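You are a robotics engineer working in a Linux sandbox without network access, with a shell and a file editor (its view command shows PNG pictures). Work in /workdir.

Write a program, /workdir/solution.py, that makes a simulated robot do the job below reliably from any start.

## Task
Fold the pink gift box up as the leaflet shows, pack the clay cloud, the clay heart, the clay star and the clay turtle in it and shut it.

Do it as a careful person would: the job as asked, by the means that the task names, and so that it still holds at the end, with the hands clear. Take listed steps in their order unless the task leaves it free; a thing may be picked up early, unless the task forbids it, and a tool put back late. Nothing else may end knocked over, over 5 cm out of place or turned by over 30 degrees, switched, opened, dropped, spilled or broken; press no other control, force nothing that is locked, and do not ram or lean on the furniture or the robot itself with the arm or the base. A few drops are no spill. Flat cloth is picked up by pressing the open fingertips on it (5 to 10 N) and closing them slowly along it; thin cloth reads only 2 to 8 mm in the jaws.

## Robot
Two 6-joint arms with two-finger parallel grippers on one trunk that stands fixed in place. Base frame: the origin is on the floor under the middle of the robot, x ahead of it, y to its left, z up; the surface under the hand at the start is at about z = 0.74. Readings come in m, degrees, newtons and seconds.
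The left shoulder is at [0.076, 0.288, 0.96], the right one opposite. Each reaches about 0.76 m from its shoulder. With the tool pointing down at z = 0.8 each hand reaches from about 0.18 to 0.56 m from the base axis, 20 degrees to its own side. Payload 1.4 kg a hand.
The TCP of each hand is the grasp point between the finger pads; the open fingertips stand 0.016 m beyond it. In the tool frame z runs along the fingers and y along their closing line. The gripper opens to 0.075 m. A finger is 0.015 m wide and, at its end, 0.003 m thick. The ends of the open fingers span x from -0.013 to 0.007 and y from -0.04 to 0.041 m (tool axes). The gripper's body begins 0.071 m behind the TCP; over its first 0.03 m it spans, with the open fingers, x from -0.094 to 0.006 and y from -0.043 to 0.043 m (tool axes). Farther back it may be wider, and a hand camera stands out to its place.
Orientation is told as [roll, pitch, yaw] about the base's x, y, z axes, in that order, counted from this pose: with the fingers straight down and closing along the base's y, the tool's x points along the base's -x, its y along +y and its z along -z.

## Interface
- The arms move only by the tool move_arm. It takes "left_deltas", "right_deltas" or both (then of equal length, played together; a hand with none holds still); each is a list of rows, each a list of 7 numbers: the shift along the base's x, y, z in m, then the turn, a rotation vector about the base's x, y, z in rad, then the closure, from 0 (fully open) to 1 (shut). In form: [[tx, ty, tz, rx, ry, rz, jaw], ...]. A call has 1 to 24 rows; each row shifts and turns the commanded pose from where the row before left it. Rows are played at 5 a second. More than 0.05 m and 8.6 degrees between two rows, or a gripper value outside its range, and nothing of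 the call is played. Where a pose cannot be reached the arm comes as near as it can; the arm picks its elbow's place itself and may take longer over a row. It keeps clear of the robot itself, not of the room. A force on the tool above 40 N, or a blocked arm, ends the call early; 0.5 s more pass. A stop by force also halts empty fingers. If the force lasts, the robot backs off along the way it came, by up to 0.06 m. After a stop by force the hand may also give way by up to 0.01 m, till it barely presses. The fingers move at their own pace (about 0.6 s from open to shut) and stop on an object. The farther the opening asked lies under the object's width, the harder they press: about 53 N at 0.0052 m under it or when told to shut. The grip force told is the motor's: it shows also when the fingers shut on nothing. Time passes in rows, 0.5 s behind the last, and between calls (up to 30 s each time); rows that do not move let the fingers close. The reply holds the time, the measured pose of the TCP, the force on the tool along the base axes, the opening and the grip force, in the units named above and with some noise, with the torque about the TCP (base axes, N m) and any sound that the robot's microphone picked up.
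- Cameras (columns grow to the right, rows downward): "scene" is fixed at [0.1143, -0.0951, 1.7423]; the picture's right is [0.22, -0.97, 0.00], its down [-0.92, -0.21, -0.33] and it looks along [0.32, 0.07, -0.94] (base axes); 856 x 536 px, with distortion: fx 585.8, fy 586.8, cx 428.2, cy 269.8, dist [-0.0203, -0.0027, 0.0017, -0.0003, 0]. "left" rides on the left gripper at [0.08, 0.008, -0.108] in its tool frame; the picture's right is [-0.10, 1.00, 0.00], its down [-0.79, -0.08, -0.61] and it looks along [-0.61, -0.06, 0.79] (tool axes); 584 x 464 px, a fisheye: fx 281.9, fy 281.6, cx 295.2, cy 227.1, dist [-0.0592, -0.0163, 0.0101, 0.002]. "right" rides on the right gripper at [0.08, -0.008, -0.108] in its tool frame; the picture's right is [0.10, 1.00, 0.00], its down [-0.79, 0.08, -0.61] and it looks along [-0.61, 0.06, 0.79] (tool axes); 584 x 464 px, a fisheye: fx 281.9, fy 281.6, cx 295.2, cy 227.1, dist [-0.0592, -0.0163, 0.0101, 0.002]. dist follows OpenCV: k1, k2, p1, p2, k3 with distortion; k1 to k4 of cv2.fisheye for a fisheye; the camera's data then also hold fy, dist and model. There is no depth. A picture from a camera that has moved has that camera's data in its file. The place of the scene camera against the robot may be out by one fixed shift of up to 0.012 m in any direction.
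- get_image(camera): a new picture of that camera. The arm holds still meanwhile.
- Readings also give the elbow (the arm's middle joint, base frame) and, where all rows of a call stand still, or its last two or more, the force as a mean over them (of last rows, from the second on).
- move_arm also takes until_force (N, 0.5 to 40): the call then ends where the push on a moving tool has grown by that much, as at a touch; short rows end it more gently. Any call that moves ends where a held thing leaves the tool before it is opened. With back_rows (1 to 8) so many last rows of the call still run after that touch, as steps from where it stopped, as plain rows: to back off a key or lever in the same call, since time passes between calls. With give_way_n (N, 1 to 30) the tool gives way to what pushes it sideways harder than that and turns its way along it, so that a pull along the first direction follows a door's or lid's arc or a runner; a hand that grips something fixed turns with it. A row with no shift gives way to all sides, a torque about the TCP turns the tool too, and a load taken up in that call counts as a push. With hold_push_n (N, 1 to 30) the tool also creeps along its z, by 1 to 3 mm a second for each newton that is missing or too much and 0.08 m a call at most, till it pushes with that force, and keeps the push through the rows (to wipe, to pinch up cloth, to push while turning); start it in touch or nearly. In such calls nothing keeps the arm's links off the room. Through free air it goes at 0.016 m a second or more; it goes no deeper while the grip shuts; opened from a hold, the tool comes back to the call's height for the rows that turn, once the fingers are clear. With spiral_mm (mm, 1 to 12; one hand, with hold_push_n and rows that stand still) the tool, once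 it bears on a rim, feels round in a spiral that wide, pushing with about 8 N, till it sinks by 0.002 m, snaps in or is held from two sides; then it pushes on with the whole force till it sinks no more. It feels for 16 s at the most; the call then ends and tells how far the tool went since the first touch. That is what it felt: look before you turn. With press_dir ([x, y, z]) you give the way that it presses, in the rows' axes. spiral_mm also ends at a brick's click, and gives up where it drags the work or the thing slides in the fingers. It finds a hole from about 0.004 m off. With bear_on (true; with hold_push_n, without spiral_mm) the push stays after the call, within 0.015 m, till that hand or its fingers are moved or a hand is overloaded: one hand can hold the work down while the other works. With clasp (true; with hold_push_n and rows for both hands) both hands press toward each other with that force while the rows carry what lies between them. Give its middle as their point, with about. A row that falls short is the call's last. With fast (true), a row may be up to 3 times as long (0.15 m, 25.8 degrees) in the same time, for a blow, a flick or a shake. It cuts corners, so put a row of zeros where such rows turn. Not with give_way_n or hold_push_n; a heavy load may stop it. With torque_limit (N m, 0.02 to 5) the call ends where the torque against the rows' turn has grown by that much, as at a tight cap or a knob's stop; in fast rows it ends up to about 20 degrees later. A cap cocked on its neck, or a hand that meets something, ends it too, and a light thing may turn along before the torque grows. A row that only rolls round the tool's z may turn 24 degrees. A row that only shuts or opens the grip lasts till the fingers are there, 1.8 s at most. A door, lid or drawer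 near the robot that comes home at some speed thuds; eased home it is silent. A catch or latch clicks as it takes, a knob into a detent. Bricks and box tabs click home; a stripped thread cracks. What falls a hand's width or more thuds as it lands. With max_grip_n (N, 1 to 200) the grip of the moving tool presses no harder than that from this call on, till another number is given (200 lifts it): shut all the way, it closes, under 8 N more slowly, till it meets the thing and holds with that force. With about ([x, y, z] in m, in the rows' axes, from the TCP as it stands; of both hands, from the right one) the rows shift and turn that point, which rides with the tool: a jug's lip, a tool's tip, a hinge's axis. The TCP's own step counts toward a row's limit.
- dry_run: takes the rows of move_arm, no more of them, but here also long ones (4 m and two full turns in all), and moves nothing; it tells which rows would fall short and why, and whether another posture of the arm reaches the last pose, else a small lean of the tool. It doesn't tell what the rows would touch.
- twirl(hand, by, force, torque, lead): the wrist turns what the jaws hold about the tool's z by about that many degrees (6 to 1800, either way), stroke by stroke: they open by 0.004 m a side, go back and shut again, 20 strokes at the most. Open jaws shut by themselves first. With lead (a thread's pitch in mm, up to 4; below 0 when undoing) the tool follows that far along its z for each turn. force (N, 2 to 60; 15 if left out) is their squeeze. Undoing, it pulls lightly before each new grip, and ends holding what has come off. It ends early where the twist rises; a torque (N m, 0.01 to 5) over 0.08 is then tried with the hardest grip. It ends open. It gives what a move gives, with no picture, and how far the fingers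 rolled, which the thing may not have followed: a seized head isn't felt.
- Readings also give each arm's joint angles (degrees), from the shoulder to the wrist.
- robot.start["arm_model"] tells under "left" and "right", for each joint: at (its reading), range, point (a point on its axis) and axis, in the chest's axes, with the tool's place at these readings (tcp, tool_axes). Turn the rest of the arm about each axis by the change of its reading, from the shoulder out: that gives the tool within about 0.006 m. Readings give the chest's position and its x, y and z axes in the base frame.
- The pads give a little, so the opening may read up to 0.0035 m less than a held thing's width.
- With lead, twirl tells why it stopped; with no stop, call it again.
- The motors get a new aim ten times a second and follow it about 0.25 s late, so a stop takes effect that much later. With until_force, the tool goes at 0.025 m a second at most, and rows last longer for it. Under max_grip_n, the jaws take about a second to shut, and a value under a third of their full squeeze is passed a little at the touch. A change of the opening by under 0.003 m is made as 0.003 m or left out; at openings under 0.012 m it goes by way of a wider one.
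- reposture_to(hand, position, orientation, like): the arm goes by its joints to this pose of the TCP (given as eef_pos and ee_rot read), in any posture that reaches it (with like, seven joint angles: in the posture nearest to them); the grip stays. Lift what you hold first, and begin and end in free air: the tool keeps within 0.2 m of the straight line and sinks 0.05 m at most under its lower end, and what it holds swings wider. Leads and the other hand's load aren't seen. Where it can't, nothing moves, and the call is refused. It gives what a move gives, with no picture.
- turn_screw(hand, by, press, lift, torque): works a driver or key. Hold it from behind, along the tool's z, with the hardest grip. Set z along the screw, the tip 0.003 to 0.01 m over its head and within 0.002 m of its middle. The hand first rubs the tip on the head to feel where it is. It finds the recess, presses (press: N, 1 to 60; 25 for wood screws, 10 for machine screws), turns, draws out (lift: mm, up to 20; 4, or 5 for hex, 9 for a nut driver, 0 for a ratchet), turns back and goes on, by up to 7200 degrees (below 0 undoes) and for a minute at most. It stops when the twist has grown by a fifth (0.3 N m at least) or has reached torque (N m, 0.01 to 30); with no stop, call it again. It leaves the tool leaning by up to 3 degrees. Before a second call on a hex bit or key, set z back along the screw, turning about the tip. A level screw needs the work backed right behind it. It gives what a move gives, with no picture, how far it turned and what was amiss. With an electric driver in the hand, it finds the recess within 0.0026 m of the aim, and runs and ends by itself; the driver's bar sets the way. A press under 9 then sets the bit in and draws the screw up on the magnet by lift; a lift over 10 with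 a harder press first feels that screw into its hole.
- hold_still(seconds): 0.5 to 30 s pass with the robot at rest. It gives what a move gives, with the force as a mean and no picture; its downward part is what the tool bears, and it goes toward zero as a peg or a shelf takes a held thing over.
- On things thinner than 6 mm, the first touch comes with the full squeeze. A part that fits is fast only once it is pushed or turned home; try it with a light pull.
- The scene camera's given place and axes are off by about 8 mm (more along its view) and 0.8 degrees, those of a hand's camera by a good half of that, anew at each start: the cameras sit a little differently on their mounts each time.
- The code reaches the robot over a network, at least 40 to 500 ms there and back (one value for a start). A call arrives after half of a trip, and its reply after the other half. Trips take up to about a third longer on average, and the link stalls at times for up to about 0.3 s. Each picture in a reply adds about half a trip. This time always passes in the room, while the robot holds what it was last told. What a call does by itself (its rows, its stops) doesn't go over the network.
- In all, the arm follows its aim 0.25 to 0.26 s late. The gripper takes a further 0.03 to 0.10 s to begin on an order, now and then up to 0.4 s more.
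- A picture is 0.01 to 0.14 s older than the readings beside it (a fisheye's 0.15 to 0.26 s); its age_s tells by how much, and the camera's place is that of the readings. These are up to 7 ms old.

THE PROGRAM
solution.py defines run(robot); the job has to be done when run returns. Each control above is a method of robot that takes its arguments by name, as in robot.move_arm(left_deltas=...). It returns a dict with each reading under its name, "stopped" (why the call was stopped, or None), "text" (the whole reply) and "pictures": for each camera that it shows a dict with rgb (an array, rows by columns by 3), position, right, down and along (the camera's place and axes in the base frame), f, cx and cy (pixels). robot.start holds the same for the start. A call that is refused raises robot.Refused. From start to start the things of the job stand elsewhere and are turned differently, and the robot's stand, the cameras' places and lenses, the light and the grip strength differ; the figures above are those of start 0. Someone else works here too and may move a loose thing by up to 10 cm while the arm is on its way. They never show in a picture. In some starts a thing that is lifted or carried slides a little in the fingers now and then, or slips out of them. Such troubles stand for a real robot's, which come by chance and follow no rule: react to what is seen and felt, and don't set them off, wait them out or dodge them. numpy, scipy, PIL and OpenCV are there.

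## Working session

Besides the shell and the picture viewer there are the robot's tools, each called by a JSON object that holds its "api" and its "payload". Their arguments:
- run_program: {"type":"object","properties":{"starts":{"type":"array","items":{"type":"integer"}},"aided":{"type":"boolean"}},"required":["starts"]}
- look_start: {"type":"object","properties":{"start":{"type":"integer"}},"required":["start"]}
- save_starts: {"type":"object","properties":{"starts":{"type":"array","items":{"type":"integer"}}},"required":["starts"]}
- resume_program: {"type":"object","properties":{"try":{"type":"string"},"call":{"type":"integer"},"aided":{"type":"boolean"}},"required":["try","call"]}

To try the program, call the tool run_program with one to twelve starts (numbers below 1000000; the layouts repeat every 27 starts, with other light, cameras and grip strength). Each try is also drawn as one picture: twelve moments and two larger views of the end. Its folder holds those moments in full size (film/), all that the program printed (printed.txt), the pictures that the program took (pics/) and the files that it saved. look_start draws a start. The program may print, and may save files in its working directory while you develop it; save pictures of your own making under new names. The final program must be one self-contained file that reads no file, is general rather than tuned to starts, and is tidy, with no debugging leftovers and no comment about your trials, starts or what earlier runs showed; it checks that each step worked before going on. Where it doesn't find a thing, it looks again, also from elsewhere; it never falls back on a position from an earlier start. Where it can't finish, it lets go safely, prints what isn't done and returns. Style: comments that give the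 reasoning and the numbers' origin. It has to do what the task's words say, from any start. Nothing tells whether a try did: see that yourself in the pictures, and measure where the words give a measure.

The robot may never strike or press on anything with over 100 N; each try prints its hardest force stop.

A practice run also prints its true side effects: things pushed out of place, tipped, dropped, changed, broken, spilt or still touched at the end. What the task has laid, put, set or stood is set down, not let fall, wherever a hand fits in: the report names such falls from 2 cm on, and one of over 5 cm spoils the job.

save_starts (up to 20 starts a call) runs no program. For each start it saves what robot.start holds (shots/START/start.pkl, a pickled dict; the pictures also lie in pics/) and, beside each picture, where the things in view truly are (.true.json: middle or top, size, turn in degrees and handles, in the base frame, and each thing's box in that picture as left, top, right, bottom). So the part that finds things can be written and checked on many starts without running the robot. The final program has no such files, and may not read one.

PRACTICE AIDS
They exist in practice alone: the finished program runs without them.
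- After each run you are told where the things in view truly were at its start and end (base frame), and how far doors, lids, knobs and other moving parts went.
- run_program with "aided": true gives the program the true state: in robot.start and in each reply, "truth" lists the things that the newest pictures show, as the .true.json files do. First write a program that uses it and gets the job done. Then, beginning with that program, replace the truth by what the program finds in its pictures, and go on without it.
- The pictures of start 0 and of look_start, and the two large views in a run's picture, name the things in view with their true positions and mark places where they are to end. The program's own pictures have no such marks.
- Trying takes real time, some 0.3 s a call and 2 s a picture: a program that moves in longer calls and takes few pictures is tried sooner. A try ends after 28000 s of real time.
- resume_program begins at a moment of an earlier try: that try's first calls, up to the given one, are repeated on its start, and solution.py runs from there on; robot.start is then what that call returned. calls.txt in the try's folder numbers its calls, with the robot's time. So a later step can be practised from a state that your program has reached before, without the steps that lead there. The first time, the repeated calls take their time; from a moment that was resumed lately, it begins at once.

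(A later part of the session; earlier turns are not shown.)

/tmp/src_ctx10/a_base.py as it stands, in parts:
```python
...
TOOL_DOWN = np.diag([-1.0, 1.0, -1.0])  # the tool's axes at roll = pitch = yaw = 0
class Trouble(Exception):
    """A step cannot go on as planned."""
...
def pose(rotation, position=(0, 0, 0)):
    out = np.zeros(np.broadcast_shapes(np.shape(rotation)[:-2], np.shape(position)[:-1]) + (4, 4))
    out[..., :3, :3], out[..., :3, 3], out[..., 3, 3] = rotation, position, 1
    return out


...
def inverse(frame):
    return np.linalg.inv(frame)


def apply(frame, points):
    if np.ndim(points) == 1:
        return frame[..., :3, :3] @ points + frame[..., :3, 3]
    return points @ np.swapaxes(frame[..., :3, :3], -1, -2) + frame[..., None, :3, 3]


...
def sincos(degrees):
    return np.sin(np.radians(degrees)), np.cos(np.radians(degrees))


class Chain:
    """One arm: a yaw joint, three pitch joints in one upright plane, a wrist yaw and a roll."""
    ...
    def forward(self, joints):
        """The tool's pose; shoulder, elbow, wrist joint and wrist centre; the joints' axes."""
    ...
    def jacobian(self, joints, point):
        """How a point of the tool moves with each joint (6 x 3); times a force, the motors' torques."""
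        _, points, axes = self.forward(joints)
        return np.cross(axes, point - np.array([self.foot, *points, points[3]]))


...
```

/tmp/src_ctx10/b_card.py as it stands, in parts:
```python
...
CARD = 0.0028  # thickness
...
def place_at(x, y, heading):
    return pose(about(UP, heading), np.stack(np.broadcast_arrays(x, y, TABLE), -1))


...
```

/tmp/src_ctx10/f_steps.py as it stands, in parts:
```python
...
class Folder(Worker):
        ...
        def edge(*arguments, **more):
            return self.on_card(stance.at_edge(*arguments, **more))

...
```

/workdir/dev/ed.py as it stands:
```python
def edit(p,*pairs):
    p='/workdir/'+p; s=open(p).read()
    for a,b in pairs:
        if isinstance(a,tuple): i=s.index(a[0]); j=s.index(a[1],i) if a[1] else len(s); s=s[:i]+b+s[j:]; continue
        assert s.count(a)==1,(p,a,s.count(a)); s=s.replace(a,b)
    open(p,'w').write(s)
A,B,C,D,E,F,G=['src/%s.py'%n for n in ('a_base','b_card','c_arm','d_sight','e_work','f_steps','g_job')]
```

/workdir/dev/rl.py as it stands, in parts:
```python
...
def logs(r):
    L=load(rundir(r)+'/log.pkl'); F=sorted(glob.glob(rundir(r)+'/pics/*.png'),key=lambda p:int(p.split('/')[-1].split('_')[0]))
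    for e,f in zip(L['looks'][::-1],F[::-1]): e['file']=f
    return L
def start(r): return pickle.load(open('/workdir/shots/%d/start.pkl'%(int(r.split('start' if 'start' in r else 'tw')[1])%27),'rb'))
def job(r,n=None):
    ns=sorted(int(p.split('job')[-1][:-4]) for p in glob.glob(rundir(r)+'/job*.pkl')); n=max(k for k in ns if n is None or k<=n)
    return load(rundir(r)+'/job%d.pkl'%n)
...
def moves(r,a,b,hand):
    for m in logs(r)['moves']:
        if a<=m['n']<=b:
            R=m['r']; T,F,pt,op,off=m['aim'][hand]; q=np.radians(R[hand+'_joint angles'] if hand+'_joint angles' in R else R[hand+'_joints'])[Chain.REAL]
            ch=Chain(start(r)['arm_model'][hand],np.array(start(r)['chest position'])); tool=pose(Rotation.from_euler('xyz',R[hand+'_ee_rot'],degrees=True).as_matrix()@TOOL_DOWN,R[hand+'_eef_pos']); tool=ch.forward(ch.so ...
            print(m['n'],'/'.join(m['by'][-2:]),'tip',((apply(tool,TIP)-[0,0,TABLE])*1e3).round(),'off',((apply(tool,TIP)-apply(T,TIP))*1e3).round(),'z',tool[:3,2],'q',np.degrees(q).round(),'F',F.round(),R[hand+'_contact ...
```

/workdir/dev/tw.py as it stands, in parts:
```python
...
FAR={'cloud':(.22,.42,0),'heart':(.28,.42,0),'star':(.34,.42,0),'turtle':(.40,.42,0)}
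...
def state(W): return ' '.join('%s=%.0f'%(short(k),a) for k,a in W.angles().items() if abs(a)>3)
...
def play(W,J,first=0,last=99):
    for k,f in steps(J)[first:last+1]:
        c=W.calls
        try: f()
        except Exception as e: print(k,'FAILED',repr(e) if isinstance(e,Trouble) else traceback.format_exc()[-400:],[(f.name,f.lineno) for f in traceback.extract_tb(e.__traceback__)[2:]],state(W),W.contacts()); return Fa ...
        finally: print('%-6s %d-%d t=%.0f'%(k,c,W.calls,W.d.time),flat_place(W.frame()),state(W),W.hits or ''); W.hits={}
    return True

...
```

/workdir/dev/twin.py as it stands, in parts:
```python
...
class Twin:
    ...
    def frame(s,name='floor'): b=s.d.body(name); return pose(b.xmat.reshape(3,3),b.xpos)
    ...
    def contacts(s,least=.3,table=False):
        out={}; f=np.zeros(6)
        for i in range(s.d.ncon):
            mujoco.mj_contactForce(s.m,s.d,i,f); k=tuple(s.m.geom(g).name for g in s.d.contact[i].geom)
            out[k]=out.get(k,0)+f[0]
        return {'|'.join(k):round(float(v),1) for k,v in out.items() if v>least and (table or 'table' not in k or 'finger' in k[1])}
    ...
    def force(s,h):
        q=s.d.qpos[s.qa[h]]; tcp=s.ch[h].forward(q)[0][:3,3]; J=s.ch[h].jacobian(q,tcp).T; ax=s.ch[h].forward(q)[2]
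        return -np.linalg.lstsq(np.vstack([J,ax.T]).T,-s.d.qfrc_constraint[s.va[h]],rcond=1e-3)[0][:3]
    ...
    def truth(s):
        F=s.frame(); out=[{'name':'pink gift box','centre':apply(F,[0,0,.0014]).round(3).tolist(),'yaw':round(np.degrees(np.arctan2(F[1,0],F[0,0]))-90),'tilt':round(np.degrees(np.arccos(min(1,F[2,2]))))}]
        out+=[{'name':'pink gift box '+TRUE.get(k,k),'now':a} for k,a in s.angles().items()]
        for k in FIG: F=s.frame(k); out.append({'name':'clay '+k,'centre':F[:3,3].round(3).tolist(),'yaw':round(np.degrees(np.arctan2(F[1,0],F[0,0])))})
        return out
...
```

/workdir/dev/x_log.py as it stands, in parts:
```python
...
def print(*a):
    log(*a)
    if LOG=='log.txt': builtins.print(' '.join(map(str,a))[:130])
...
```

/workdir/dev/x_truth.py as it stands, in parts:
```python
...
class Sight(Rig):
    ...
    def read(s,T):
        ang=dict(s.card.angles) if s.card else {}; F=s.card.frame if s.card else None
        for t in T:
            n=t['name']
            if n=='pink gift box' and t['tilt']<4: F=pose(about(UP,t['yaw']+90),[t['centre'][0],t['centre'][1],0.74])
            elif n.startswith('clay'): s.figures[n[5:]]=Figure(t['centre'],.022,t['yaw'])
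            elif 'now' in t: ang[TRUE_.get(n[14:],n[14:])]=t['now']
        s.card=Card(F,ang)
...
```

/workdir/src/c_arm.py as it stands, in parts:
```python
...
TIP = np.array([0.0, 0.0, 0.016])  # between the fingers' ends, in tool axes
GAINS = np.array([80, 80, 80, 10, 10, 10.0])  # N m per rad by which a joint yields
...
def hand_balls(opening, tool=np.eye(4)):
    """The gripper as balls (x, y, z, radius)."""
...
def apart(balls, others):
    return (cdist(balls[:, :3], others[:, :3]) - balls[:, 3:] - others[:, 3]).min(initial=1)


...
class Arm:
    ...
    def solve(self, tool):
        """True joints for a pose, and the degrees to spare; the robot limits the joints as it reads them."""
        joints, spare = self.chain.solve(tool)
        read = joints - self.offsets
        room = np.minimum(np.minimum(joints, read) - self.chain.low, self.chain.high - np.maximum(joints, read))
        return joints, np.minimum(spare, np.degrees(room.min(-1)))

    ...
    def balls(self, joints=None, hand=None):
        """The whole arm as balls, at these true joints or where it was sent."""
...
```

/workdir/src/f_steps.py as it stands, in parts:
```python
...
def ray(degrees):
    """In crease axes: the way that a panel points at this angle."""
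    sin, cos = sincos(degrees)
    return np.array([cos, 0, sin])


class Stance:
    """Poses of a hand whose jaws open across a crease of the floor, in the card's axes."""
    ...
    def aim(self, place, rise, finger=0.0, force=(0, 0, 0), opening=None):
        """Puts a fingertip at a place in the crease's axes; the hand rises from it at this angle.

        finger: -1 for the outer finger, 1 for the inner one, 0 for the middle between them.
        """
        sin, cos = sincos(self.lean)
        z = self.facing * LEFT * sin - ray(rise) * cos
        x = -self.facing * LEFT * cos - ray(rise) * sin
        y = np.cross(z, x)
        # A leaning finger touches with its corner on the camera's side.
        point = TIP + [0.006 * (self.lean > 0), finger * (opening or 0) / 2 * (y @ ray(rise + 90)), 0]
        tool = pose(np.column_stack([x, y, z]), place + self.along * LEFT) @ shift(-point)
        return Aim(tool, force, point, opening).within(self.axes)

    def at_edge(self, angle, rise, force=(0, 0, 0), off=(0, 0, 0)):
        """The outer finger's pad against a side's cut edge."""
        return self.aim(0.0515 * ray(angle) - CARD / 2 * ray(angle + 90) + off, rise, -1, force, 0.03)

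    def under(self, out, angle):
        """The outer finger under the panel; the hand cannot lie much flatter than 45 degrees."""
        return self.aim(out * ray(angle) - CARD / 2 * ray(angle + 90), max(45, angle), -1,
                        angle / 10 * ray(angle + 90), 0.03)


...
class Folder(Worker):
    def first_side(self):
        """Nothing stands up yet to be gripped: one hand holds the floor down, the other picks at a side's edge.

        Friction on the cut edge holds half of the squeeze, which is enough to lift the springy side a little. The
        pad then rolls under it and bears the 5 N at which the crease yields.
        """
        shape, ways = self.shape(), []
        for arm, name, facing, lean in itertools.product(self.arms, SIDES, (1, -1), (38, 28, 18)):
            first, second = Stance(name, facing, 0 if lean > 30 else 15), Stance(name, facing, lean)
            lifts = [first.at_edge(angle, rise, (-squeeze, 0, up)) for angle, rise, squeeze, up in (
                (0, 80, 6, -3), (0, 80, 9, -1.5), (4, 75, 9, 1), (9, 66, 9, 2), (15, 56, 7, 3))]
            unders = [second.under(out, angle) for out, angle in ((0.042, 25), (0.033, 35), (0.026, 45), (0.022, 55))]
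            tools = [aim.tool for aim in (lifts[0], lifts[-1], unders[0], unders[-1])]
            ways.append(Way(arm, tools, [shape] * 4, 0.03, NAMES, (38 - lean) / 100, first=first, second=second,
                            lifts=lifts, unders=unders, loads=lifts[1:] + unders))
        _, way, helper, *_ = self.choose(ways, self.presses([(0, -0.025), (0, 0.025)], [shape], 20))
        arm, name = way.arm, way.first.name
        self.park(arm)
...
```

```bash
cd /workdir; cat dev/twin.py | cut -c1-260
```

```text
"""My own rough physics model of the cell, for planning and logic tests only."""
import os; os.environ.setdefault('OMP_NUM_THREADS','1')
import pickle, json, mujoco
for _f in ('src/a_base.py','src/b_card.py'): exec(open('/workdir/'+_f).read())
GAINS=np.array([80,80,80,10,10,10.]); LAG=np.radians([0.3,0.55,0.55,0.4,0.42,0.38])
TRUE={'front':'front wall','rim':'wall top','inner':'inner wall','back':'back wall','flap':'lid flap','left wing':'left lid wing','right wing':'right lid wing'}
FIG={'cloud':((.053,.031),(150,185,225)),'heart':((.038,.038),(200,35,45)),'star':((.039,.038),(225,175,30)),'turtle':((.032,.038),(40,120,50))}
LEN={'front':155,'rim':80,'inner':80,'back':155,'lid':146,'flap':134}
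def fm(a): return ' '.join('%.6g'%x for x in np.ravel(a))
def quat(R): q=Rotation.from_matrix(R).as_quat(); return fm([q[3],*q[:3]])
def layout(n):
    T={}
    for c in ('scene','left','right'):
        for t in json.load(open(f'/workdir/shots/{n%27}/pics/000_{c}.true.json'))['things']: T[t['name']]=t
    return T
class Refused(Exception): pass
class Twin:
    Refused=Refused
    def __init__(s,n,box=None,angles=None,err=1.0,mu=.4,fmu=.62,cmu=.35,seed=None,figs=None,stiff=1.0,keep=.6):
        s.layout=n%27; s.rng=rng=np.random.default_rng(n if seed is None else seed); s.keep=keep
        st=pickle.load(open(f'/workdir/shots/{n%27}/start.pkl','rb')); T=layout(n); s.st=st
        b=T['pink gift box']; box=pose(about(UP,b['yaw']+90),[*b['centre'][:2],.74]) if box is None else box
        s.H=('left','right'); s.ch={h:Chain(st['arm_model'][h],np.array(st['chest position'])) for h in s.H}
        s.off={h:rng.normal(size=6)*np.radians([.12,.12,.12,.35,.35,.35])*err for h in s.H}
        s.cmd={h:pose(Rotation.from_euler('xyz',st[h+'_ee_rot'],degrees=True).as_matrix()@TOOL_DOWN,st[h+'_eef_pos']) for h in s.H}
        s.mount={h:inverse(s.cmd[h])@View(st['pictures'][h]).frame for h in s.H}
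        s.mount_true={h:s.mount[h]@pose(turn(rng.normal(size=3)*.004*min(err,1.5)),rng.normal(size=3)*.0015*min(err,1.5)) for h in s.H}
        A='';W='';X='';act=''
        for sg in (1,-1):
            A+=f'<mesh name="f{sg}" vertex="{fm([(x,sg*y,z) for z,x0,y1 in ((.016,-.009,.003),(-.06,-.085,.025)) for x in (x0,.006) for y in (0,y1)])}"/>'
        for i,h in enumerate(s.H):
            q=s.ch[h].solve(s.cmd[h])[0]+s.off[h]; tool,pts,axes=s.ch[h].forward(q); piv=[s.ch[h].foot+[0,0,.92],*pts,pts[3]]
            ct=f'contype="{2<<i}" conaffinity="{1|(4>>i)|8}"'
            for j in range(6):
                g=f'<geom name="{h} link{j}" type="capsule" fromto="{fm(piv[j])} {fm(piv[j+1])}" size=".03" mass="0" {ct} rgba=".9 .9 .9 1"/>' if j in(1,2,3) else ''
                W+=f'<body name="{h}{j}" gravcomp="1"><inertial pos="{fm(piv[j])}" mass="{[.5,1,.8,.4,.3,.2][j]}" diaginertia=".001 .001 .001"/><joint name="{h}{j}" pos="{fm(piv[j])}" axis="{fm(axes[j])}" ref="{q[j]}" damping="{[6,6,6,1,1,.8][j]}" armature="{[
                act+=f'<position joint="{h}{j}" kp="{GAINS[j]}"/>'
            W+=f'<body name="{h}" pos="{fm(tool[:3,3])}" quat="{quat(tool[:3,:3])}" gravcomp="1"><geom name="{h} body" type="box" pos="-.044 0 -.086" size=".05 .043 .015" mass=".3" {ct}/><geom name="{h} motor" type="cylinder" pos="-.044 0 -.14" size=".03 .04" 
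            for sg in (1,-1): W+=f'<body name="{h}f{sg}" gravcomp="1"><joint name="{h}f{sg}" type="slide" axis="0 {sg} 0" range="0 .0378" damping="60" armature=".5"/><geom name="{h} finger{sg}" type="mesh" mesh="f{sg}" mass=".05" priority="2" solimp=".998 .999
            W+='</body>'*7; act+=f'<motor joint="{h}f1"/>'; X+=f'<joint joint1="{h}f1" joint2="{h}f-1" solref=".004 1" solimp=".999 .9999 .001"/>'
        def panel(name):
            nonlocal A
            p=PANELS[name]; o=p.outline[[0,1,-2,-1]] if name=='inner' else p.outline
            A+=f'<mesh name="{name}" vertex="{fm([(*v,z) for v in o for z in (0,CARD)])}"/>'; area=cv2.contourArea(o.astype('float32'))
            ct='contype="1" conaffinity="15" rgba=".8 .45 .5 1"'; lo,hi=o.min(0),o.max(0)
            g=f'<geom name="{name}" type="box" pos="{fm([*(lo+hi)/2,CARD/2])}" size="{fm([*(hi-lo)/2,CARD/2])}"' if abs(area-np.prod(hi-lo))<1e-6 else f'<geom name="{name}" type="mesh" mesh="{name}"'
            g+=f' mass="{area*.33}" friction="{cmu}" {ct}/>'
            if name=='inner': g+=''.join(f'<geom name="tab{k}" type="box" pos="-.1885 {k*.0415} .0014" size=".0012 .016 .0014" mass="0" friction="{cmu}" {ct}/>' for k in (1,-1))
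            j=f'<joint name="{name}" pos="{fm(p.crease)}" axis="{fm(p.axis)}" damping="{.004 if "ear" not in name else .0015}" armature="1e-4" range="-1.6 3.08" frictionloss=".002"/>' if p.parent else '<joint name="box" type="free" armature="2e-5"/>'
            at='' if p.parent else f'pos="{fm(box[:3,3])}" quat="{quat(box[:3,:3])}"'
            return f'<body name="{name}" {at}>{j}{g}'+''.join(panel(k) for k in NAMES if PANELS[k].parent==name)+'</body>'
        W+=panel('floor')
        for k,((a,b_),c) in FIG.items():
            t=T['clay '+k]; at=figs[k] if figs else (*t['centre'][:2],t['yaw'])
            A+=f'<mesh name="{k}" vertex="{fm([(a/2*np.cos(u)*f,b_/2*np.sin(u)*f,z) for u in np.arange(10)*np.pi/5 for z,f in ((-.009,.92),(0,1),(.009,.75))])}"/>'
            W+=f'<body name="{k}" pos="{at[0]} {at[1]} .7492" quat="{quat(about(UP,at[2]))}"><joint type="free" armature="1e-4" damping="2e-3"/><geom name="{k}" type="mesh" mesh="{k}" mass=".02" friction=".6" contype="8" conaffinity="15" rgba="{fm(np.array(c)/
        ex=''.join(f'<exclude body1="{a}" body2="{b}"/>' for a,b in [('front','inner')]+[('floor',f'{k} {e} ear') for k in ('left','right') for e in ('front','back')])
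        s.m=m=mujoco.MjModel.from_xml_string(f'<mujoco><compiler angle="radian" boundmass="1e-5" boundinertia="1e-9"/><option timestep=".002" integrator="implicitfast" cone="elliptic" impratio="20" noslip_iterations="2" iterations="30" tolerance="1e-7"><flag m
        s.d=d=mujoco.MjData(m)
        s.qa={h:np.array([m.joint(f'{h}{j}').qposadr[0] for j in range(6)]) for h in s.H}; s.va={h:np.array([m.joint(f'{h}{j}').dofadr[0] for j in range(6)]) for h in s.H}; s.fa={h:m.joint(h+'f1').qposadr[0] for h in s.H}
        for h in s.H: d.qpos[s.fa[h]]=d.qpos[m.joint(h+'f-1').qposadr[0]]=.0375
        s.jid=np.array([m.joint(k).id for k in FOLDS]); s.ja=m.jnt_qposadr[s.jid]
        s.M=np.array([.24*stiff*LEN.get(k,158 if 'side' in k else 140 if 'wing' in k else 52)/158 for k in FOLDS])
        s.p=np.zeros(len(FOLDS)); s.deep=s.p.copy(); s.latched=False; s.heard=[]
        for k,a in (angles or {}).items():
            i=FOLDS.index(k); a,rest=a if isinstance(a,tuple) else (a,a); d.qpos[s.ja[i]]=np.radians(a); s.p[i]=rest; s.deep[i]=rest
        s.target={h:d.qpos[s.qa[h]].copy() for h in s.H}; s.filt={h:s.target[h].copy() for h in s.H}
        s.jaw={h:.075 for h in s.H}; s.jf=dict(s.jaw); s.grip={h:53. for h in s.H}; s.hits={}; s.last={}; s.film=[]; s.calls=0; s.peak=0
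        s.run(.3); s.start=s.reply()|{'arm_model':st['arm_model'],'chest position':st['chest position'],'pictures':st['pictures'],'truth':s.truth()}; s.render=False
    def angles(s): return dict(zip(FOLDS,np.degrees(s.d.qpos[s.ja]).round(1).tolist()))
    def frame(s,name='floor'): b=s.d.body(name); return pose(b.xmat.reshape(3,3),b.xpos)
    def run(s,t):
        m,d=s.m,s.d
        for _ in range(int(round(t/.01))):
            for i,h in enumerate(s.H):
                s.filt[h]+=(s.target[h]-s.filt[h])*.1; d.ctrl[7*i:7*i+6]=s.filt[h]
                s.jf[h]+=np.clip(s.jaw[h]-(.005 if s.jaw[h]<1e-4 else 0)-s.jf[h],-.0012,.0012)
                d.ctrl[7*i+6]=2*np.clip((s.jf[h]-2*d.qpos[s.fa[h]])*6000,-s.grip[h],53)
            q=np.degrees(d.qpos[s.ja]); s.deep=np.maximum(s.deep,abs(s.p)); w=13+.52*s.deep; s.p+=(np.clip(s.p,q-w,q+w)-s.p)*.005/1.52; s.p=np.clip(s.p,q-w*1.3,q+w*1.3); k=s.M/np.radians(w); p=s.p.copy()
            if not s.latched and q[0]>84 and abs(q[1]+q[2]-180)<7 and q[1]>80:
                s.latched=True; s.heard.append('click, click'); 
                for g in ('tab1','tab-1'): m.geom(g).contype=m.geom(g).conaffinity=0
            if s.latched: p[:3]=90.5,89,91; k[:3]=8,2,2
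            m.qpos_spring[s.ja]=np.radians(p); m.jnt_stiffness[s.jid]=k; mujoco.mj_step(m,d,5)
    def contacts(s,least=.3,table=False):
        out={}; f=np.zeros(6)
        for i in range(s.d.ncon):
            mujoco.mj_contactForce(s.m,s.d,i,f); k=tuple(s.m.geom(g).name for g in s.d.contact[i].geom)
            out[k]=out.get(k,0)+f[0]
        return {'|'.join(k):round(float(v),1) for k,v in out.items() if v>least and (table or 'table' not in k or 'finger' in k[1])}
    def joints(s,h): return s.d.qpos[s.qa[h]]-s.off[h]
    def reading(s,h): return s.ch[h].forward(s.joints(h))[0]
    def force(s,h):
        q=s.d.qpos[s.qa[h]]; tcp=s.ch[h].forward(q)[0][:3,3]; J=s.ch[h].jacobian(q,tcp).T; ax=s.ch[h].forward(q)[2]
        return -np.linalg.lstsq(np.vstack([J,ax.T]).T,-s.d.qfrc_constraint[s.va[h]],rcond=1e-3)[0][:3]
    def opening(s,h):
        o=2*s.d.qpos[s.fa[h]]; held=sum(v for c,v in s.contacts(1).items() if h+' finger' in c and c.count('finger')==1 and 'table' not in c)>2
        return round(max(o,.0023 if held else 0),4)
    def reply(s,stopped=None):
        r={'stopped':stopped,'clock':s.d.time,'text':'','pictures':{}}
        if s.heard: r['heard']=', '.join(s.heard); s.heard=[]
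        for h in s.H:
            T=s.reading(h); r.update({h+'_eef_pos':T[:3,3].round(4),h+'_ee_rot':Rotation.from_matrix(T[:3,:3]@TOOL_DOWN).as_euler('xyz',degrees=True).round(1),h+'_opening':s.opening(h),h+'_contact_force':s.force(h).round(1).tolist(),h+'_gripper_force':abs(s.d.
        return r
    def move_arm(s,max_grip_n=None,**k):
        rows={h:np.array(k.pop(h+'_deltas')) for h in s.H if h+'_deltas' in k}; assert not k,k; s.calls+=1; why=None
        for h,r in rows.items():
            assert 1<=len(r)<=24 and np.linalg.norm(r[:,:3],axis=1).max()<=.05 and np.linalg.norm(r[:,3:6],axis=1).max()<=.1501 and 0<=r[:,6].min() and r[:,6].max()<=1
            if max_grip_n: s.grip[h]=min(53,max_grip_n)
        s.run(.2)
        for i in range(len(next(iter(rows.values())))):
            for half in (0,1):
                for h,r in rows.items():
                    T=s.cmd[h]; s.cmd[h]=pose(turn(r[i,3:6]/2)@T[:3,:3],T[:3,3]+r[i,:3]/2); q,sp=s.ch[h].solve(s.cmd[h]); s.jaw[h]=.075*(1-r[i,6])
                    if sp<-3.5 or (np.minimum(q-s.ch[h].low,s.ch[h].high-q).min()<-.02): why=f'row {i}: {h} out of reach'
                    s.target[h]=np.clip(q,s.ch[h].low,s.ch[h].high)+s.off[h]
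                s.run(.1)
            for c,v in s.contacts(.5).items():
                if any(w in c for w in ('link','body','motor','cam','stalk','stand')) or c.count('finger')==2 and 'left f' in c and 'right f' in c or 'finger' not in c and any(f in c for f in FIG) and 'floor' not in c: s.hits.setdefault(c,(s.calls,v))
            for h in rows:
                F0=s.last.get(h,0); s.last[h]=np.linalg.norm(s.force(h)); F=min(F0,s.last[h]); s.peak=max(s.peak,F)
                if F>42: why=f'stopped in row {i} ({h} hand): force {s.force(h).round()} q={np.degrees(s.joints(h)).round()}'
            if why:
                for h in rows: s.cmd[h]=s.reading(h); s.target[h]=s.d.qpos[s.qa[h]].copy()
                break
        s.run(.5); s.film.append((s.calls,s.d.qpos.copy())); return s.reply(why)
    def hold_still(s,seconds): s.calls+=1; s.run(min(seconds,7)); s.d.time+=max(0,seconds-7); s.film.append((s.calls,s.d.qpos.copy())); return s.reply()
    def dry_run(s,**k): s.calls+=1; return {'text':'every row'}
    def truth(s):
        F=s.frame(); out=[{'name':'pink gift box','centre':apply(F,[0,0,.0014]).round(3).tolist(),'yaw':round(np.degrees(np.arctan2(F[1,0],F[0,0]))-90),'tilt':round(np.degrees(np.arccos(min(1,F[2,2]))))}]
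        out+=[{'name':'pink gift box '+TRUE.get(k,k),'now':a} for k,a in s.angles().items()]
        for k in FIG: F=s.frame(k); out.append({'name':'clay '+k,'centre':F[:3,3].round(3).tolist(),'yaw':round(np.degrees(np.arctan2(F[1,0],F[0,0])))})
        return out
    def get_image(s,camera):
        s.calls+=1; s.d.time+=.6; p=dict(s.st['pictures'][camera])
        if camera!='scene':
            F=s.reading(camera)@s.mount[camera]; p.update(position=F[:3,3],right=F[:3,0],down=F[:3,1],along=F[:3,2])
        if s.render: p['rgb']=s.render(s,camera,p)
        return {'pictures':{camera:p},'truth':s.truth()}
    def shot(s,az,el,at=None,size=.5,px=300,qpos=None):
        """orthographic sketch; az = direction looked along, in degrees from +x"""
        m=s.m; d=mujoco.MjData(m); d.qpos[:]=s.d.qpos if qpos is None else qpos; mujoco.mj_kinematics(m,d); mujoco.mj_comPos(m,d)
        at=d.body('floor').xpos+[0,0,.07]+d.body('floor').xmat.reshape(3,3)[:,0]*.04 if at is None else np.array(at)
        R=about(UP,az)@about(LEFT,el); eye=at-R[:,0]*1.5; g=(np.arange(px)/px-.5)*size/1.5
        v=unit(R[:,0]-g[None,:,None]*R[:,1]-g[:,None,None]*R[:,2]).reshape(-1,3); ids=np.zeros(len(v),'int32'); dist=np.zeros(len(v)); nr=np.zeros(3*len(v))
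        m.geom('stand').group=5; mujoco.mj_multiRay(m,d,eye,v.ravel(),np.array([1,1,1,1,1,0],'uint8'),True,-1,ids,dist,nr,len(v),5); m.geom('stand').group=0
        nr=nr.reshape(-1,3); c=m.geom_rgba[ids,:3]*(.6+.4*np.abs(nr@unit([.3,.5,.8])))[:,None]; c[m.geom_rgba[ids,0]==np.float32(.2)]+=.2; c[ids<0]=1
        im=(c.reshape(px,px,3)[...,::-1]*255).clip(0,255).astype('uint8'); I=ids.reshape(px,px); im[:-1][I[1:]!=I[:-1]]=0; im[:,:-1][I[:,1:]!=I[:,:-1]]=0
        return im
    def sheet(s,path,calls=None,views=((60,30),),cols=5,**k):
        fr=[f for f in s.film if calls is None or f[0] in calls] or [(0,None)]
        if len(fr)*len(views)>20: fr=[fr[i] for i in np.linspace(0,len(fr)-1,20//len(views)).round().astype(int)]
        ims=[]
        for c,q in fr:
            for az,el in views:
                im=s.shot(az,el,qpos=q,**k); cv2.putText(im,str(c),(3,14),0,.5,(255,0,0),1); ims.append(im)
        ims+=[0*ims[0]]*(-len(ims)%cols); cv2.imwrite(path,np.vstack([np.hstack(ims[i:i+cols]) for i in range(0,len(ims),cols)]))
```

```bash
cd /workdir; cat > dev/u5.py <<'E'
exec(open('/workdir/dev/tw.py').read())
# u5.py layout x y dir [k=v]: first side with a row by row trace
n=int(sys.argv[1]); x,y,a=map(float,sys.argv[2:5]); kw=dict(err=.5)|{k:float(v) for k,v in (t.split('=') for t in sys.argv[5:])}
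if 'seed' in kw: kw['seed']=int(kw['seed'])
v=kw.pop('v',0)
W=Twin(n,box=place_at(x,y,a),figs=FAR,**kw); W.run(.5); W.start['truth']=W.truth(); J=Folder(W)
_r=W.run; K=[0]
def run(t):
    _r(t); K[0]+=1
    if v and W.calls>=8 and K[0]%2==0:
        h=[a for a in J.arms if a.wanted_opening>0 or a.force[2]>-10][0]; T=h.chain.forward(W.d.qpos[W.qa[h.name]])[0]; o=W.d.qpos[W.fa[h.name]]
        P=[apply(inverse(W.frame())@T,TIP+[0,s*o,0])*1e3 for s in(1,-1)]; p=max(P,key=lambda p:abs(p[1]))
        print(W.calls,'r %.1f z %.1f'%(abs(p[1])-76.5,p[2]),'rise %.0f'%np.degrees(np.arccos(abs(T[1,2]))),state(W),{k:x for k,x in W.contacts().items() if h.name+' finger' in k})
W.run=run
def stop(*a): raise Trouble('done')
J.fold_side=stop
play(W,J,0,0)
E
python dev/u5.py 0 .353 -.079 3 v=1 | cut -c1-160
```

```text
8 r 59.8 z 16.0 rise 79  {}
8 r 59.9 z 12.7 rise 79  {}
8 r 59.9 z 8.7 rise 79  {}
8 r 60.0 z 4.2 rise 79  {}
8 r 60.3 z 2.0 rise 80  {'table|right finger-1': 10.4}
9 r 60.3 z 2.0 rise 80  {'table|right finger-1': 11.1}
9 r 55.7 z 2.0 rise 79  {}
9 r 51.5 z 2.1 rise 79  {'table|right finger-1': 0.7, 'right side|right finger-1': 7.2}
9 r 51.5 z 2.1 rise 79  {'right side|right finger-1': 9.7}
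10 r 51.5 z 2.1 rise 79  {'right side|right finger-1': 9.5}
10 r 51.6 z 2.3 rise 79  {'right side|right finger-1': 9.0}
10 r 51.6 z 2.5 rise 77  {'right side|right finger-1': 8.8}
10 r 51.6 z 3.3 rise 76  {'right side|right finger-1': 8.9}
10 r 51.7 z 4.4 rise 75  {'right side|right finger-1': 8.9}
10 r 51.7 z 5.1 rise 74 rs=3 {'right side|right finger-1': 8.8}
10 r 51.7 z 5.7 rise 72 rs=4 {'right side|right finger-1': 8.8}
10 r 51.7 z 6.4 rise 71 rs=5 {'right side|right finger-1': 8.8}
10 r 51.6 z 7.1 rise 70 rs=6 {'right side|right finger-1': 8.7}
10 r 51.6 z 8.0 rise 69 rs=7 {'right side|right finger-1': 8.6}
10 r 51.5 z 9.0 rise 67 rs=8 {'right side|right finger-1': 8.5}
10 r 51.4 z 10.2 rise 66 rs=9 {'right side|right finger-1': 8.2}
10 r 51.3 z 10.5 rise 65 rs=10 {'right side|right finger-1': 8.0}
10 r 51.4 z 10.5 rise 63 rs=10 {'right side|right finger-1': 7.7}
10 r 51.3 z 11.0 rise 62 rs=10 {'right side|right finger-1': 7.3}
10 r 51.2 z 11.7 rise 61 rs=11 {'right side|right finger-1': 6.9}
10 r 51.1 z 12.6 rise 59 rs=11 {'right side|right finger-1': 6.6}
10 r 47.5 z 15.3 rise 57  {}
10 r 22.5 z 30.4 rise 48  {}
side1 FAILED Trouble('the right side has slipped off the finger') []  {'floor|left finger1': 2.7, 'floor|left finger-1': 19.5}
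side1  0-10 t=19 [ 0.353 -0.078  2.956]  
```

```bash
cd /workdir; cat > /tmp/e.py <<'E'
exec(open('/workdir/dev/ed.py').read())
edit(F,
(('    def at_edge(','    def under'),'''    def at_edge(self, angle, rise, force=(0, 0, 0), off=(0, 0, 0)):
        """The outer finger against a side's cut edge. Of its 15 mm wide end, the higher corner is on the edge."""
        place = 0.0515 * ray(angle) - CARD / 2 * ray(angle + 90) - 0.015 * sincos(self.lean)[0] * ray(rise)
        return self.aim(place + off, rise, -1, force, 0.03)

'''),
("point = TIP + [0.006 * (self.lean > 0),","point = TIP + [0.006,"),
('''Stance(name, facing, 0 if lean > 30 else 15), Stance(name, facing, lean)
''','''Stance(name, facing, 0), Stance(name, facing, lean)
'''),
(('            lifts = [first.at_edge','            unders'),'''            lifts = [Stance(name, facing, min(most, lean)).at_edge(angle, rise, (-squeeze, 0, up))
                     for angle, most, rise, squeeze, up in ((0, 0, 80, 6, -3), (0, 0, 80, 9, -1.5), (3, 4, 79, 9, 0.5),
                                                            (6, 15, 73, 9, 1.2), (10, 26, 64, 8, 2), (15, 34, 54, 6, 3))]
'''))
E
python3 /tmp/e.py; grep -n "stance.aim\|\.aim(" src/f_steps.py | cut -c1-140;  python dev/u5.py 0 .353 -.079 3 v=1 | cut -c1-160
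```

```text
39:        return self.aim(place + off, rise, -1, force, 0.03)
43:        return self.aim(out * ray(angle) - CARD / 2 * ray(angle + 90), max(45, angle), -1,
55:    return stance.aim(place, rise, 1, opening=min(0.05, opening))
60:    return stance.aim(0.078 * ray(angle) - 0.0045 * ray(angle + 90), np.interp(angle, [25, 87], [58, 78]), 1,
80:    return stance.aim(place, rise, -1, force * lid[:3, 2] - push * lid[:3, 0], opening)
113:        self.clamp(arm, self.on_card(way.second.aim(0.022 * ray(55), 55)))
263:                    curl(stance, 30), curl(stance, 90), curl(stance, 180), stance.aim(0.07 * UP, 90, opening=0)]
287:            self.move({arm: self.on_card(stance.aim(np.array([-0.0035, 0, 0.066]), 90, opening=0))}, rest=2)
289:            self.move({arm: [self.on_card(stance.aim(np.array([-0.0035, 0, 0.053]), 90, 0, -push * UP))
8 r 59.5 z 14.3 rise 80  {}
8 r 59.4 z 11.4 rise 80  {}
8 r 59.3 z 7.8 rise 80  {}
8 r 59.5 z 2.8 rise 80  {}
8 r 59.6 z 0.6 rise 80  {'table|right finger-1': 8.3}
9 r 59.6 z 0.6 rise 80  {'table|right finger-1': 9.1}
9 r 55.0 z 0.6 rise 80  {'table|right finger-1': 22.1}
9 r 51.3 z 0.6 rise 79  {'table|right finger-1': 2.7, 'right side|right finger-1': 7.1}
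9 r 51.3 z 0.6 rise 80  {'right side|right finger-1': 9.7}
10 r 51.3 z 0.6 rise 80  {'right side|right finger-1': 9.5}
10 r 51.3 z 0.7 rise 79  {'table|right finger-1': 0.5, 'right side|right finger-1': 9.2}
10 r 51.3 z 1.0 rise 79  {'right side|right finger-1': 9.8}
10 r 51.3 z 1.9 rise 79  {'right side|right finger-1': 9.4}
10 r 51.4 z 2.3 rise 78  {'right side|right finger-1': 9.0}
10 r 51.4 z 2.5 rise 77  {'right side|right finger-1': 9.0}
10 r 51.5 z 2.7 rise 77  {'right side|right finger-1': 9.0}
10 r 51.5 z 2.9 rise 76  {'right side|right finger-1': 9.1}
10 r 51.5 z 3.1 rise 75  {'right side|right finger-1': 9.1}
10 r 51.6 z 3.3 rise 75  {'right side|right finger-1': 9.1}
10 r 51.6 z 3.5 rise 74  {'right side|right finger-1': 9.2}
10 r 51.7 z 3.7 rise 74  {'right side|right finger-1': 9.2}
10 r 51.7 z 3.9 rise 73  {'right side|right finger-1': 9.2}
10 r 51.8 z 4.0 rise 72  {'right side|right finger-1': 9.2}
10 r 51.9 z 4.2 rise 71  {'right side|right finger-1': 9.1}
10 r 51.9 z 4.4 rise 71  {'right side|right finger-1': 9.2}
11 r 51.9 z 4.4 rise 70  {'right side|right finger-1': 9.2}
11 r 52.0 z 4.6 rise 70  {'right side|right finger-1': 9.1}
11 r 52.0 z 4.8 rise 69  {'right side|right finger-1': 9.0}
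11 r 52.1 z 5.0 rise 69  {'right side|right finger-1': 9.0}
11 r 52.2 z 5.2 rise 68  {'right side|right finger-1': 9.0}
11 r 52.3 z 5.4 rise 67  {'right side|right finger-1': 9.0}
11 r 52.3 z 5.6 rise 67  {'right side|right finger-1': 8.9}
11 r 52.4 z 5.8 rise 66  {'right side|right finger-1': 8.8}
11 r 52.4 z 6.7 rise 65 rs=4 {'right side|right finger-1': 8.6}
11 r 52.5 z 7.5 rise 64 rs=5 {'right side|right finger-1': 8.4}
11 r 52.5 z 7.3 rise 63 rs=4 {'right side|right finger-1': 8.2}
11 r 52.6 z 7.7 rise 61 rs=5 {'right side|right finger-1': 8.0}
11 r 52.6 z 8.2 rise 60 rs=5 {'right side|right finger-1': 7.8}
11 r 52.6 z 8.7 rise 59 rs=6 {'right side|right finger-1': 7.6}
11 r 52.7 z 9.3 rise 58 rs=7 {'right side|right finger-1': 7.6}
12 r 52.6 z 9.5 rise 58 rs=7 {'right side|right finger-1': 7.2}
12 r 52.6 z 10.2 rise 57 rs=8 {'right side|right finger-1': 6.2}
12 r 52.5 z 11.2 rise 55 rs=8 {'right side|right finger-1': 5.1}
12 r 47.5 z 15.7 rise 53  {}
12 r 35.2 z 26.6 rise 48  {}
12 r 28.6 z 29.7 rise 47  {}
12 r 20.9 z 31.3 rise 46  {}
12 r 14.3 z 32.8 rise 46  {}
12 r 7.7 z 34.1 rise 45  {}
12 r 3.5 z 36.5 rise 46  {}
12 r 0.2 z 37.2 rise 48  {}
12 r -3.1 z 37.3 rise 49  {}
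12 r -6.1 z 38.6 rise 52  {}
13 r -10.4 z 42.3 rise 52  {}
13 r -10.5 z 43.5 rise 53  {}
13 r -2.0 z 36.3 rise 54  {}
13 r 6.1 z 29.0 rise 56  {}
13 r 13.0 z 23.1 rise 57  {}
13 r 14.8 z 21.8 rise 58  {}
13 r 15.0 z 21.6 rise 58  {}
13 r 15.1 z 21.6 rise 58  {}
13 r 15.1 z 21.6 rise 58  {}
side1 FAILED Trouble('the right hand has no hold of the card') [('clamp', 280), ('check_grip', 285)]  {'floor|left finger1': 1.6, 'floor|left finger-1': 20.5}
side1  0-13 t=27 [ 0.353 -0.078  2.97 ]  
```

```bash
cd /workdir; cat > /tmp/a.py <<'E'
exec(open('/workdir/dev/rl.py').read())
moves('039_start5',166,172,'left'); print(); moves('039_start5',168,172,'right')
E
python3 /tmp/a.py | cut -c1-200; grep -n "19[01]\b" runs/039_start0/calls.txt | cut -c1-400; ls runs/039_start0; ls runs/037_start0; head -60 runs/037_start0/log.txt | cut -c1-200
```

```text
166 picture/wait tip [398. 154.  20.] off [-1. -1.  1.] z [-0.04 -0.17 -0.98] q [19. 42. 96. 42. 81. -0.] F [0. 0. 0.] [-2.8, 1.0, 0.9] op 50.6 g 0.0
168 hold_and_lift/lift_edge tip [398. 154.   3.] off [-1.  0. -2.] z [-0.04 -0.17 -0.99] q [19. 45. 96. 39. 81. -0.] F [ 0.  0. -5.] [-0.2, 0.6, 8.4] op 50.4 g 0.1
169 hold_and_lift/lift_edge tip [397. 138.   5.] off [ 0. -7.  1.] z [-0.04 -0.2  -0.98] q [20. 44. 96. 39. 78.  1.] F [ -3. -14.  -2.] [2.7, 13.2, 1.4] op 51.8 g 6.0
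170 hold_and_lift/lift_edge tip [396. 137.   7.] off [  1.  -5. -13.] z [-0.03 -0.14 -0.99] q [22. 44. 95. 40. 82.  3.] F [ -3. -14.  -1.] [2.3, 13.5, -2.4] op 51.8 g 6.2
171 hold_and_lift/lift_edge tip [396. 137.   7.] off [  1.  -4. -15.] z [-0.03 -0.14 -0.99] q [22. 44. 95. 40. 82.  3.] F [ -3. -15.  -1.] [3.7, 12.9, -2.0] op 51.8 g 7.2
172 hold_and_lift/lift_edge tip [396. 137.   7.] off [  1.  -4. -15.] z [-0.03 -0.14 -0.99] q [22. 44. 95. 40. 82.  3.] F [ -4. -15.  -0.] [3.6, 12.7, -1.6] op 51.8 g 6.7

168 hold_and_lift/lift_edge tip [361.   9.  -3.] off [-5. -7. -8.] z [ 0.06  0.27 -0.96] q [37. 46. 98. 26. 79. 52.] F [  0.   0. -24.] [1.3, 0.2, 23.1] op 0.0 g 15.0
169 hold_and_lift/lift_edge tip [364.  13.  -0.] off [-2. -3. -5.] z [ 0.07  0.28 -0.96] q [37. 45. 97. 25. 78. 52.] F [  1.   4. -24.] [-0.9, -4.3, 21.0] op 0.0 g 15.1
170 hold_and_lift/lift_edge tip [364.  12.  -0.] off [-2. -3. -5.] z [ 0.07  0.28 -0.96] q [37. 45. 97. 25. 78. 52.] F [  1.   4. -24.] [-1.2, -5.0, 21.0] op 0.0 g 14.6
171 hold_and_lift/lift_edge tip [364.  12.  -0.] off [-2. -3. -5.] z [ 0.07  0.28 -0.96] q [37. 45. 97. 25. 78. 52.] F [  1.   4. -24.] [-0.9, -4.6, 21.6] op 0.0 g 14.9
172 hold_and_lift/lift_edge tip [364.  12.  -0.] off [-2. -3. -5.] z [ 0.07  0.28 -0.96] q [37. 45. 97. 25. 78. 52.] F [  1.   4. -24.] [-0.2, -3.9, 21.0] op 0.0 g 15.0
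99:99 191.9 s move_arm
190:190 377.2 s move_arm
191:191 378.2 s move_arm
calls.txt
film
film.png
job0.pkl
job103.pkl
job122.pkl
job143.pkl
job161.pkl
job178.pkl
job210.pkl
job243.pkl
job267.pkl
job299.pkl
job321.pkl
job41.pkl
job57.pkl
job76.pkl
log.pkl
log.txt
pics
printed.txt
solution.py
calls.txt
film
film.png
log.pkl
log.txt
pics
printed.txt
solution.py
  pic  3 {'box': ([0.353, -0.079, 0.741], 3.0, 0)}
  pic  5 {'box': ([0.353, -0.079, 0.741], 3.0, 0)}
  pic  7 {'box': ([0.353, -0.079, 0.741], 3.0, 0)}
  pic  9 {'box': ([0.353, -0.079, 0.741], 3.0, 0)}
  pic  11 {'box': ([0.353, -0.079, 0.741], 3.0, 0)}
right dq [-1.09, 1.75, -3.35, 5.04, 1.04, 3.07] [-0.3  5.   2.4]
  pic  14 {'box': ([0.353, -0.079, 0.741], 3.0, 0)}
  pic  16 {'box': ([0.353, -0.079, 0.741], 3.0, 0)}
  pic  18 {'box': ([0.353, -0.079, 0.741], 3.0, 0)}
  pic  20 {'box': ([0.353, -0.079, 0.741], 3.0, 0)}
  pic  22 {'box': ([0.353, -0.079, 0.741], 3.0, 0)}
left dq [0.3, -0.35, 0.55, 0.08, -0.61, -1.29] [-1.   0.6 -0.1]
seat 33 l tip [  1.6 112.8   4.9] off [1.6 1.5 0.6] [ 0.2 -0.6 -0.4] F [-2.0, 0.3, 8.4] op 50.0 spare 56 {'card': 6}
in 34 l tip [ 2.1 97.2  8.1] off [ 2.1 -6.2  3.8] [-2.2 -0.4  0.2] F [-6.0, 15.1, 0.2] op 51.2 spare 56 {'card': -1}
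arc 35 l tip [ 2.2 94.  17.1] off [  2.2   8.6 -20.9] [1.3 0.  0.1] F [-5.9, 17.0, -0.3] op 51.2 spare 30 {'card': 11}
  pic arc 36 {'box': ([0.353, -0.079, 0.741], 2.0, 0), 'left side': 19.8}
  pic lifted 38 {'box': ([0.353, -0.079, 0.741], 2.0, 0), 'left side': 4.2}
seat 43 l tip [  1.2 110.5   5. ] off [ 1.2 -0.9  0.6] [ 0.2 -0.4 -0.2] F [1.6, -0.7, 9.6] op 50.0 spare 56 {'card': 5}
in 44 l tip [ 2.7 95.4  9.4] off [ 2.7 -8.   5.1] [-2.2 -0.7  0.1] F [-2.8, 13.8, 0.1] op 51.2 spare 55 {'card': -2}
arc 45 l tip [ 1.6 91.6 19.7] off [  1.6   6.2 -18.3] [ 1.  -0.3 -0.2] F [-2.2, 15.6, 1.8] op 51.2 spare 30 {'card': 13}
  pic arc 46 {'box': ([0.353, -0.08, 0.741], 2.0, 0), 'left side': 26.4}
  pic lifted 48 {'box': ([0.353, -0.08, 0.741], 2.0, 0), 'left side': 8.2}
under 54 l tip [  4.  115.4  14. ] off [-0.7 -0.5  0.5] [-0.1 -0.1  0.3] F [-1.0, 2.2, 0.2] op 20.0 spare 12 {'card': -1, 'stand': -5}
  pic top dwell 0 60 {'box': ([0.354, -0.087, 0.742], 2.0, 0), 'left side': 130.1}
  pic rest 63 {'box': ([0.351, -0.083, 0.742], 1.0, 0), 'left side': 69.4}
angle 69.4
  pic top dwell 0 66 {'box': ([0.354, -0.084, 0.741], 1.0, 0), 'left side': 132.2}
  pic rest 69 {'box': ([0.354, -0.083, 0.742], 1.0, 0), 'left side': 73.9}
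angle 73.9
  pic top dwell 10 72 {'box': ([0.358, -0.082, 0.741], 2.0, 0), 'left side': 132.8}
  pic rest 77 {'box': ([0.357, -0.081, 0.742], 1.0, 0), 'left side': 78.9}
angle 78.9
  pic top dwell 60 80 {'box': ([0.36, -0.081, 0.741], 2.0, 0), 'left side': 132.6}
  pic rest 85 {'box': ([0.358, -0.08, 0.742], 1.0, 0), 'left side': 79.0}
angle 79.0
  pic later 89 {'box': ([0.358, -0.08, 0.742], 1.0, 0)}
angle 79.0
clock 264.8 wall 516.7421624660492
```

```bash
cd /workdir; cat > /tmp/a.py <<'E'
exec(open('/workdir/dev/rl.py').read())
def pred(r,a,b,hand):
    ch=Chain(start(r)['arm_model'][hand],np.array(start(r)['chest position']))
    for m in logs(r)['moves']:
        if a<=m['n']<=b:
            R=m['r']; T,F,pt,op,off=m['aim'][hand]; tool=pose(Rotation.from_euler('xyz',R[hand+'_ee_rot'],degrees=True).as_matrix()@TOOL_DOWN,R[hand+'_eef_pos']); q=ch.solve(tool)[0]
            qa=ch.solve(T)[0]; J=ch.jacobian(qa,apply(T,pt)); qc=qa-off+J@F/GAINS; tau=GAINS*(qc-q); Jn=ch.jacobian(q,apply(tool,pt)); Fp=np.linalg.lstsq(Jn/GAINS[:,None]**.5,tau/GAINS**.5,rcond=None)[0]
            print(m['n'],'pred',Fp,'read',-np.array(R[hand+'_contact_force']),'resid deg',np.degrees((tau-Jn@Fp)/GAINS),'C mm/N',np.diag(Jn.T/GAINS@Jn)*1e3)
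pred('039_start5',168,172,'left'); pred('039_start0',187,191,'right')
E
python3 /tmp/a.py | cut -c1-200
```

```text
168 pred [ 0.04  0.12 -4.17] read [ 0.2 -0.6 -8.4] resid deg [ 0.03  0.08 -0.13  0.18  0.15  0.4 ] C mm/N [9.07 5.58 1.99]
169 pred [ -3.24 -12.17  -2.12] read [ -2.7 -13.2  -1.4] resid deg [-0.25  0.15 -0.28  0.3  -0.49  0.03] C mm/N [9.03 5.63 2.03]
170 pred [ -3.69 -13.1    6.69] read [ -2.3 -13.5   2.4] resid deg [-1.43  0.33 -0.57  0.5  -3.15 -1.18] C mm/N [8.87 5.76 2.03]
171 pred [ -3.74 -13.54   7.82] read [ -3.7 -12.9   2. ] resid deg [-2.03  0.52 -0.88  0.79 -4.5  -1.75] C mm/N [8.87 5.76 2.03]
172 pred [ -3.81 -13.83   8.54] read [ -3.6 -12.7   1.6] resid deg [-2.06  0.52 -0.9   0.8  -4.58 -1.78] C mm/N [8.87 5.76 2.03]
187 pred [ 0.78  0.03 -4.51] read [-0.1  0.7 -8.8] resid deg [-0.09  0.06 -0.12  0.15 -0.13  0.08] C mm/N [9.75 5.11 1.58]
188 pred [ 0.18 12.57 -2.63] read [ 0.6 13.2 -2.2] resid deg [ 0.1   0.17 -0.38  0.53  0.16 -0.05] C mm/N [9.62 5.17 1.72]
189 pred [-0.83 13.08  2.62] read [-0.2 13.6  3.7] resid deg [ 0.19  0.05 -0.07  0.08  0.39  0.22] C mm/N [9.16 5.52 1.7 ]
190 pred [-2.53 13.44  7.54] read [-0.1 14.1  2.5] resid deg [ 3.26  1.47 -2.42  2.95  6.33  2.25] C mm/N [9.1  5.56 1.7 ]
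191 pred [-2.73 13.92  8.63] read [ 0.1 14.8  1.9] resid deg [ 3.72  1.7  -2.79  3.41  7.22  2.56] C mm/N [9.1  5.56 1.7 ]
```

```bash
cd /workdir; cat > /tmp/a.py <<'E'
exec(open('/workdir/dev/rl.py').read())
def dist(r,a,b):
    S=job(r,a)
    for m in logs(r)['moves']:
        if a<=m['n']<=b:
            B=[];A=[]
            for arm in S.arms:
                hand=arm.name; ch=arm.chain; R=m['r']; T,F,pt,op,off=m['aim'][hand]; tool=pose(Rotation.from_euler('xyz',R[hand+'_ee_rot'],degrees=True).as_matrix()@TOOL_DOWN,R[hand+'_eef_pos']); q=ch.solve(tool)[0]
                qc=q-ch.jacobian(q,apply(tool,pt))@np.array(R[hand+'_contact_force'])/GAINS; B.append(arm.balls(qc,hand_balls(op))); A.append(arm.balls(q,hand_balls(op)))
            D=cdist(B[0][:,:3],B[1][:,:3])-B[0][:,3:]-B[1][:,3]; i,j=np.unravel_index(D.argmin(),D.shape)
            big=[x[x[:,3]>.015] for x in B]
            print(m['n'],'cmd %.0f'%(D.min()*1e3),B[0][i]*1e3,B[1][j]*1e3,'bodies %.0f'%(apart(*big)*1e3),'actual %.0f'%(apart(*A)*1e3))
dist('039_start5',168,172); dist('039_start0',187,191)
E
python3 /tmp/a.py | cut -c1-200
```

```text
168 cmd 141 [440.15 111.58 791.7   10.2 ] [402.3  -50.16 769.72  16.  ] bodies 156 actual 94
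169 cmd 43 [389.52  47.38 783.42   3.24] [377.57 -12.95 792.36  16.  ] bodies 86 actual 78
170 cmd 33 [395.71  39.78 791.52   3.24] [379.9   -9.91 794.51  16.  ] bodies 75 actual 72
171 cmd 39 [384.6   45.03 787.77   3.24] [376.99 -12.94 791.29  16.  ] bodies 78 actual 72
172 cmd 43 [385.05  45.88 786.68   3.24] [373.22 -15.51 790.3   16.  ] bodies 80 actual 72
187 cmd 131 [353.37  -9.7  776.68  16.  ] [ 364.04 -162.96  790.87    7.59] bodies 145 actual 88
188 cmd 28 [368.54 -38.21 798.84  16.  ] [369.16 -82.92 792.16   1.65] bodies 81 actual 73
189 cmd 11 [368.96 -40.25 796.36  16.  ] [369.23 -67.06 807.19   1.65] bodies 58 actual 61
190 cmd 14 [366.62 -35.17 793.89  16.  ] [367.93 -63.97 807.74   1.65] bodies 57 actual 59
191 cmd 6 [371.28 -39.81 799.08  16.  ] [368.49 -60.56 809.49   1.65] bodies 53 actual 59
```

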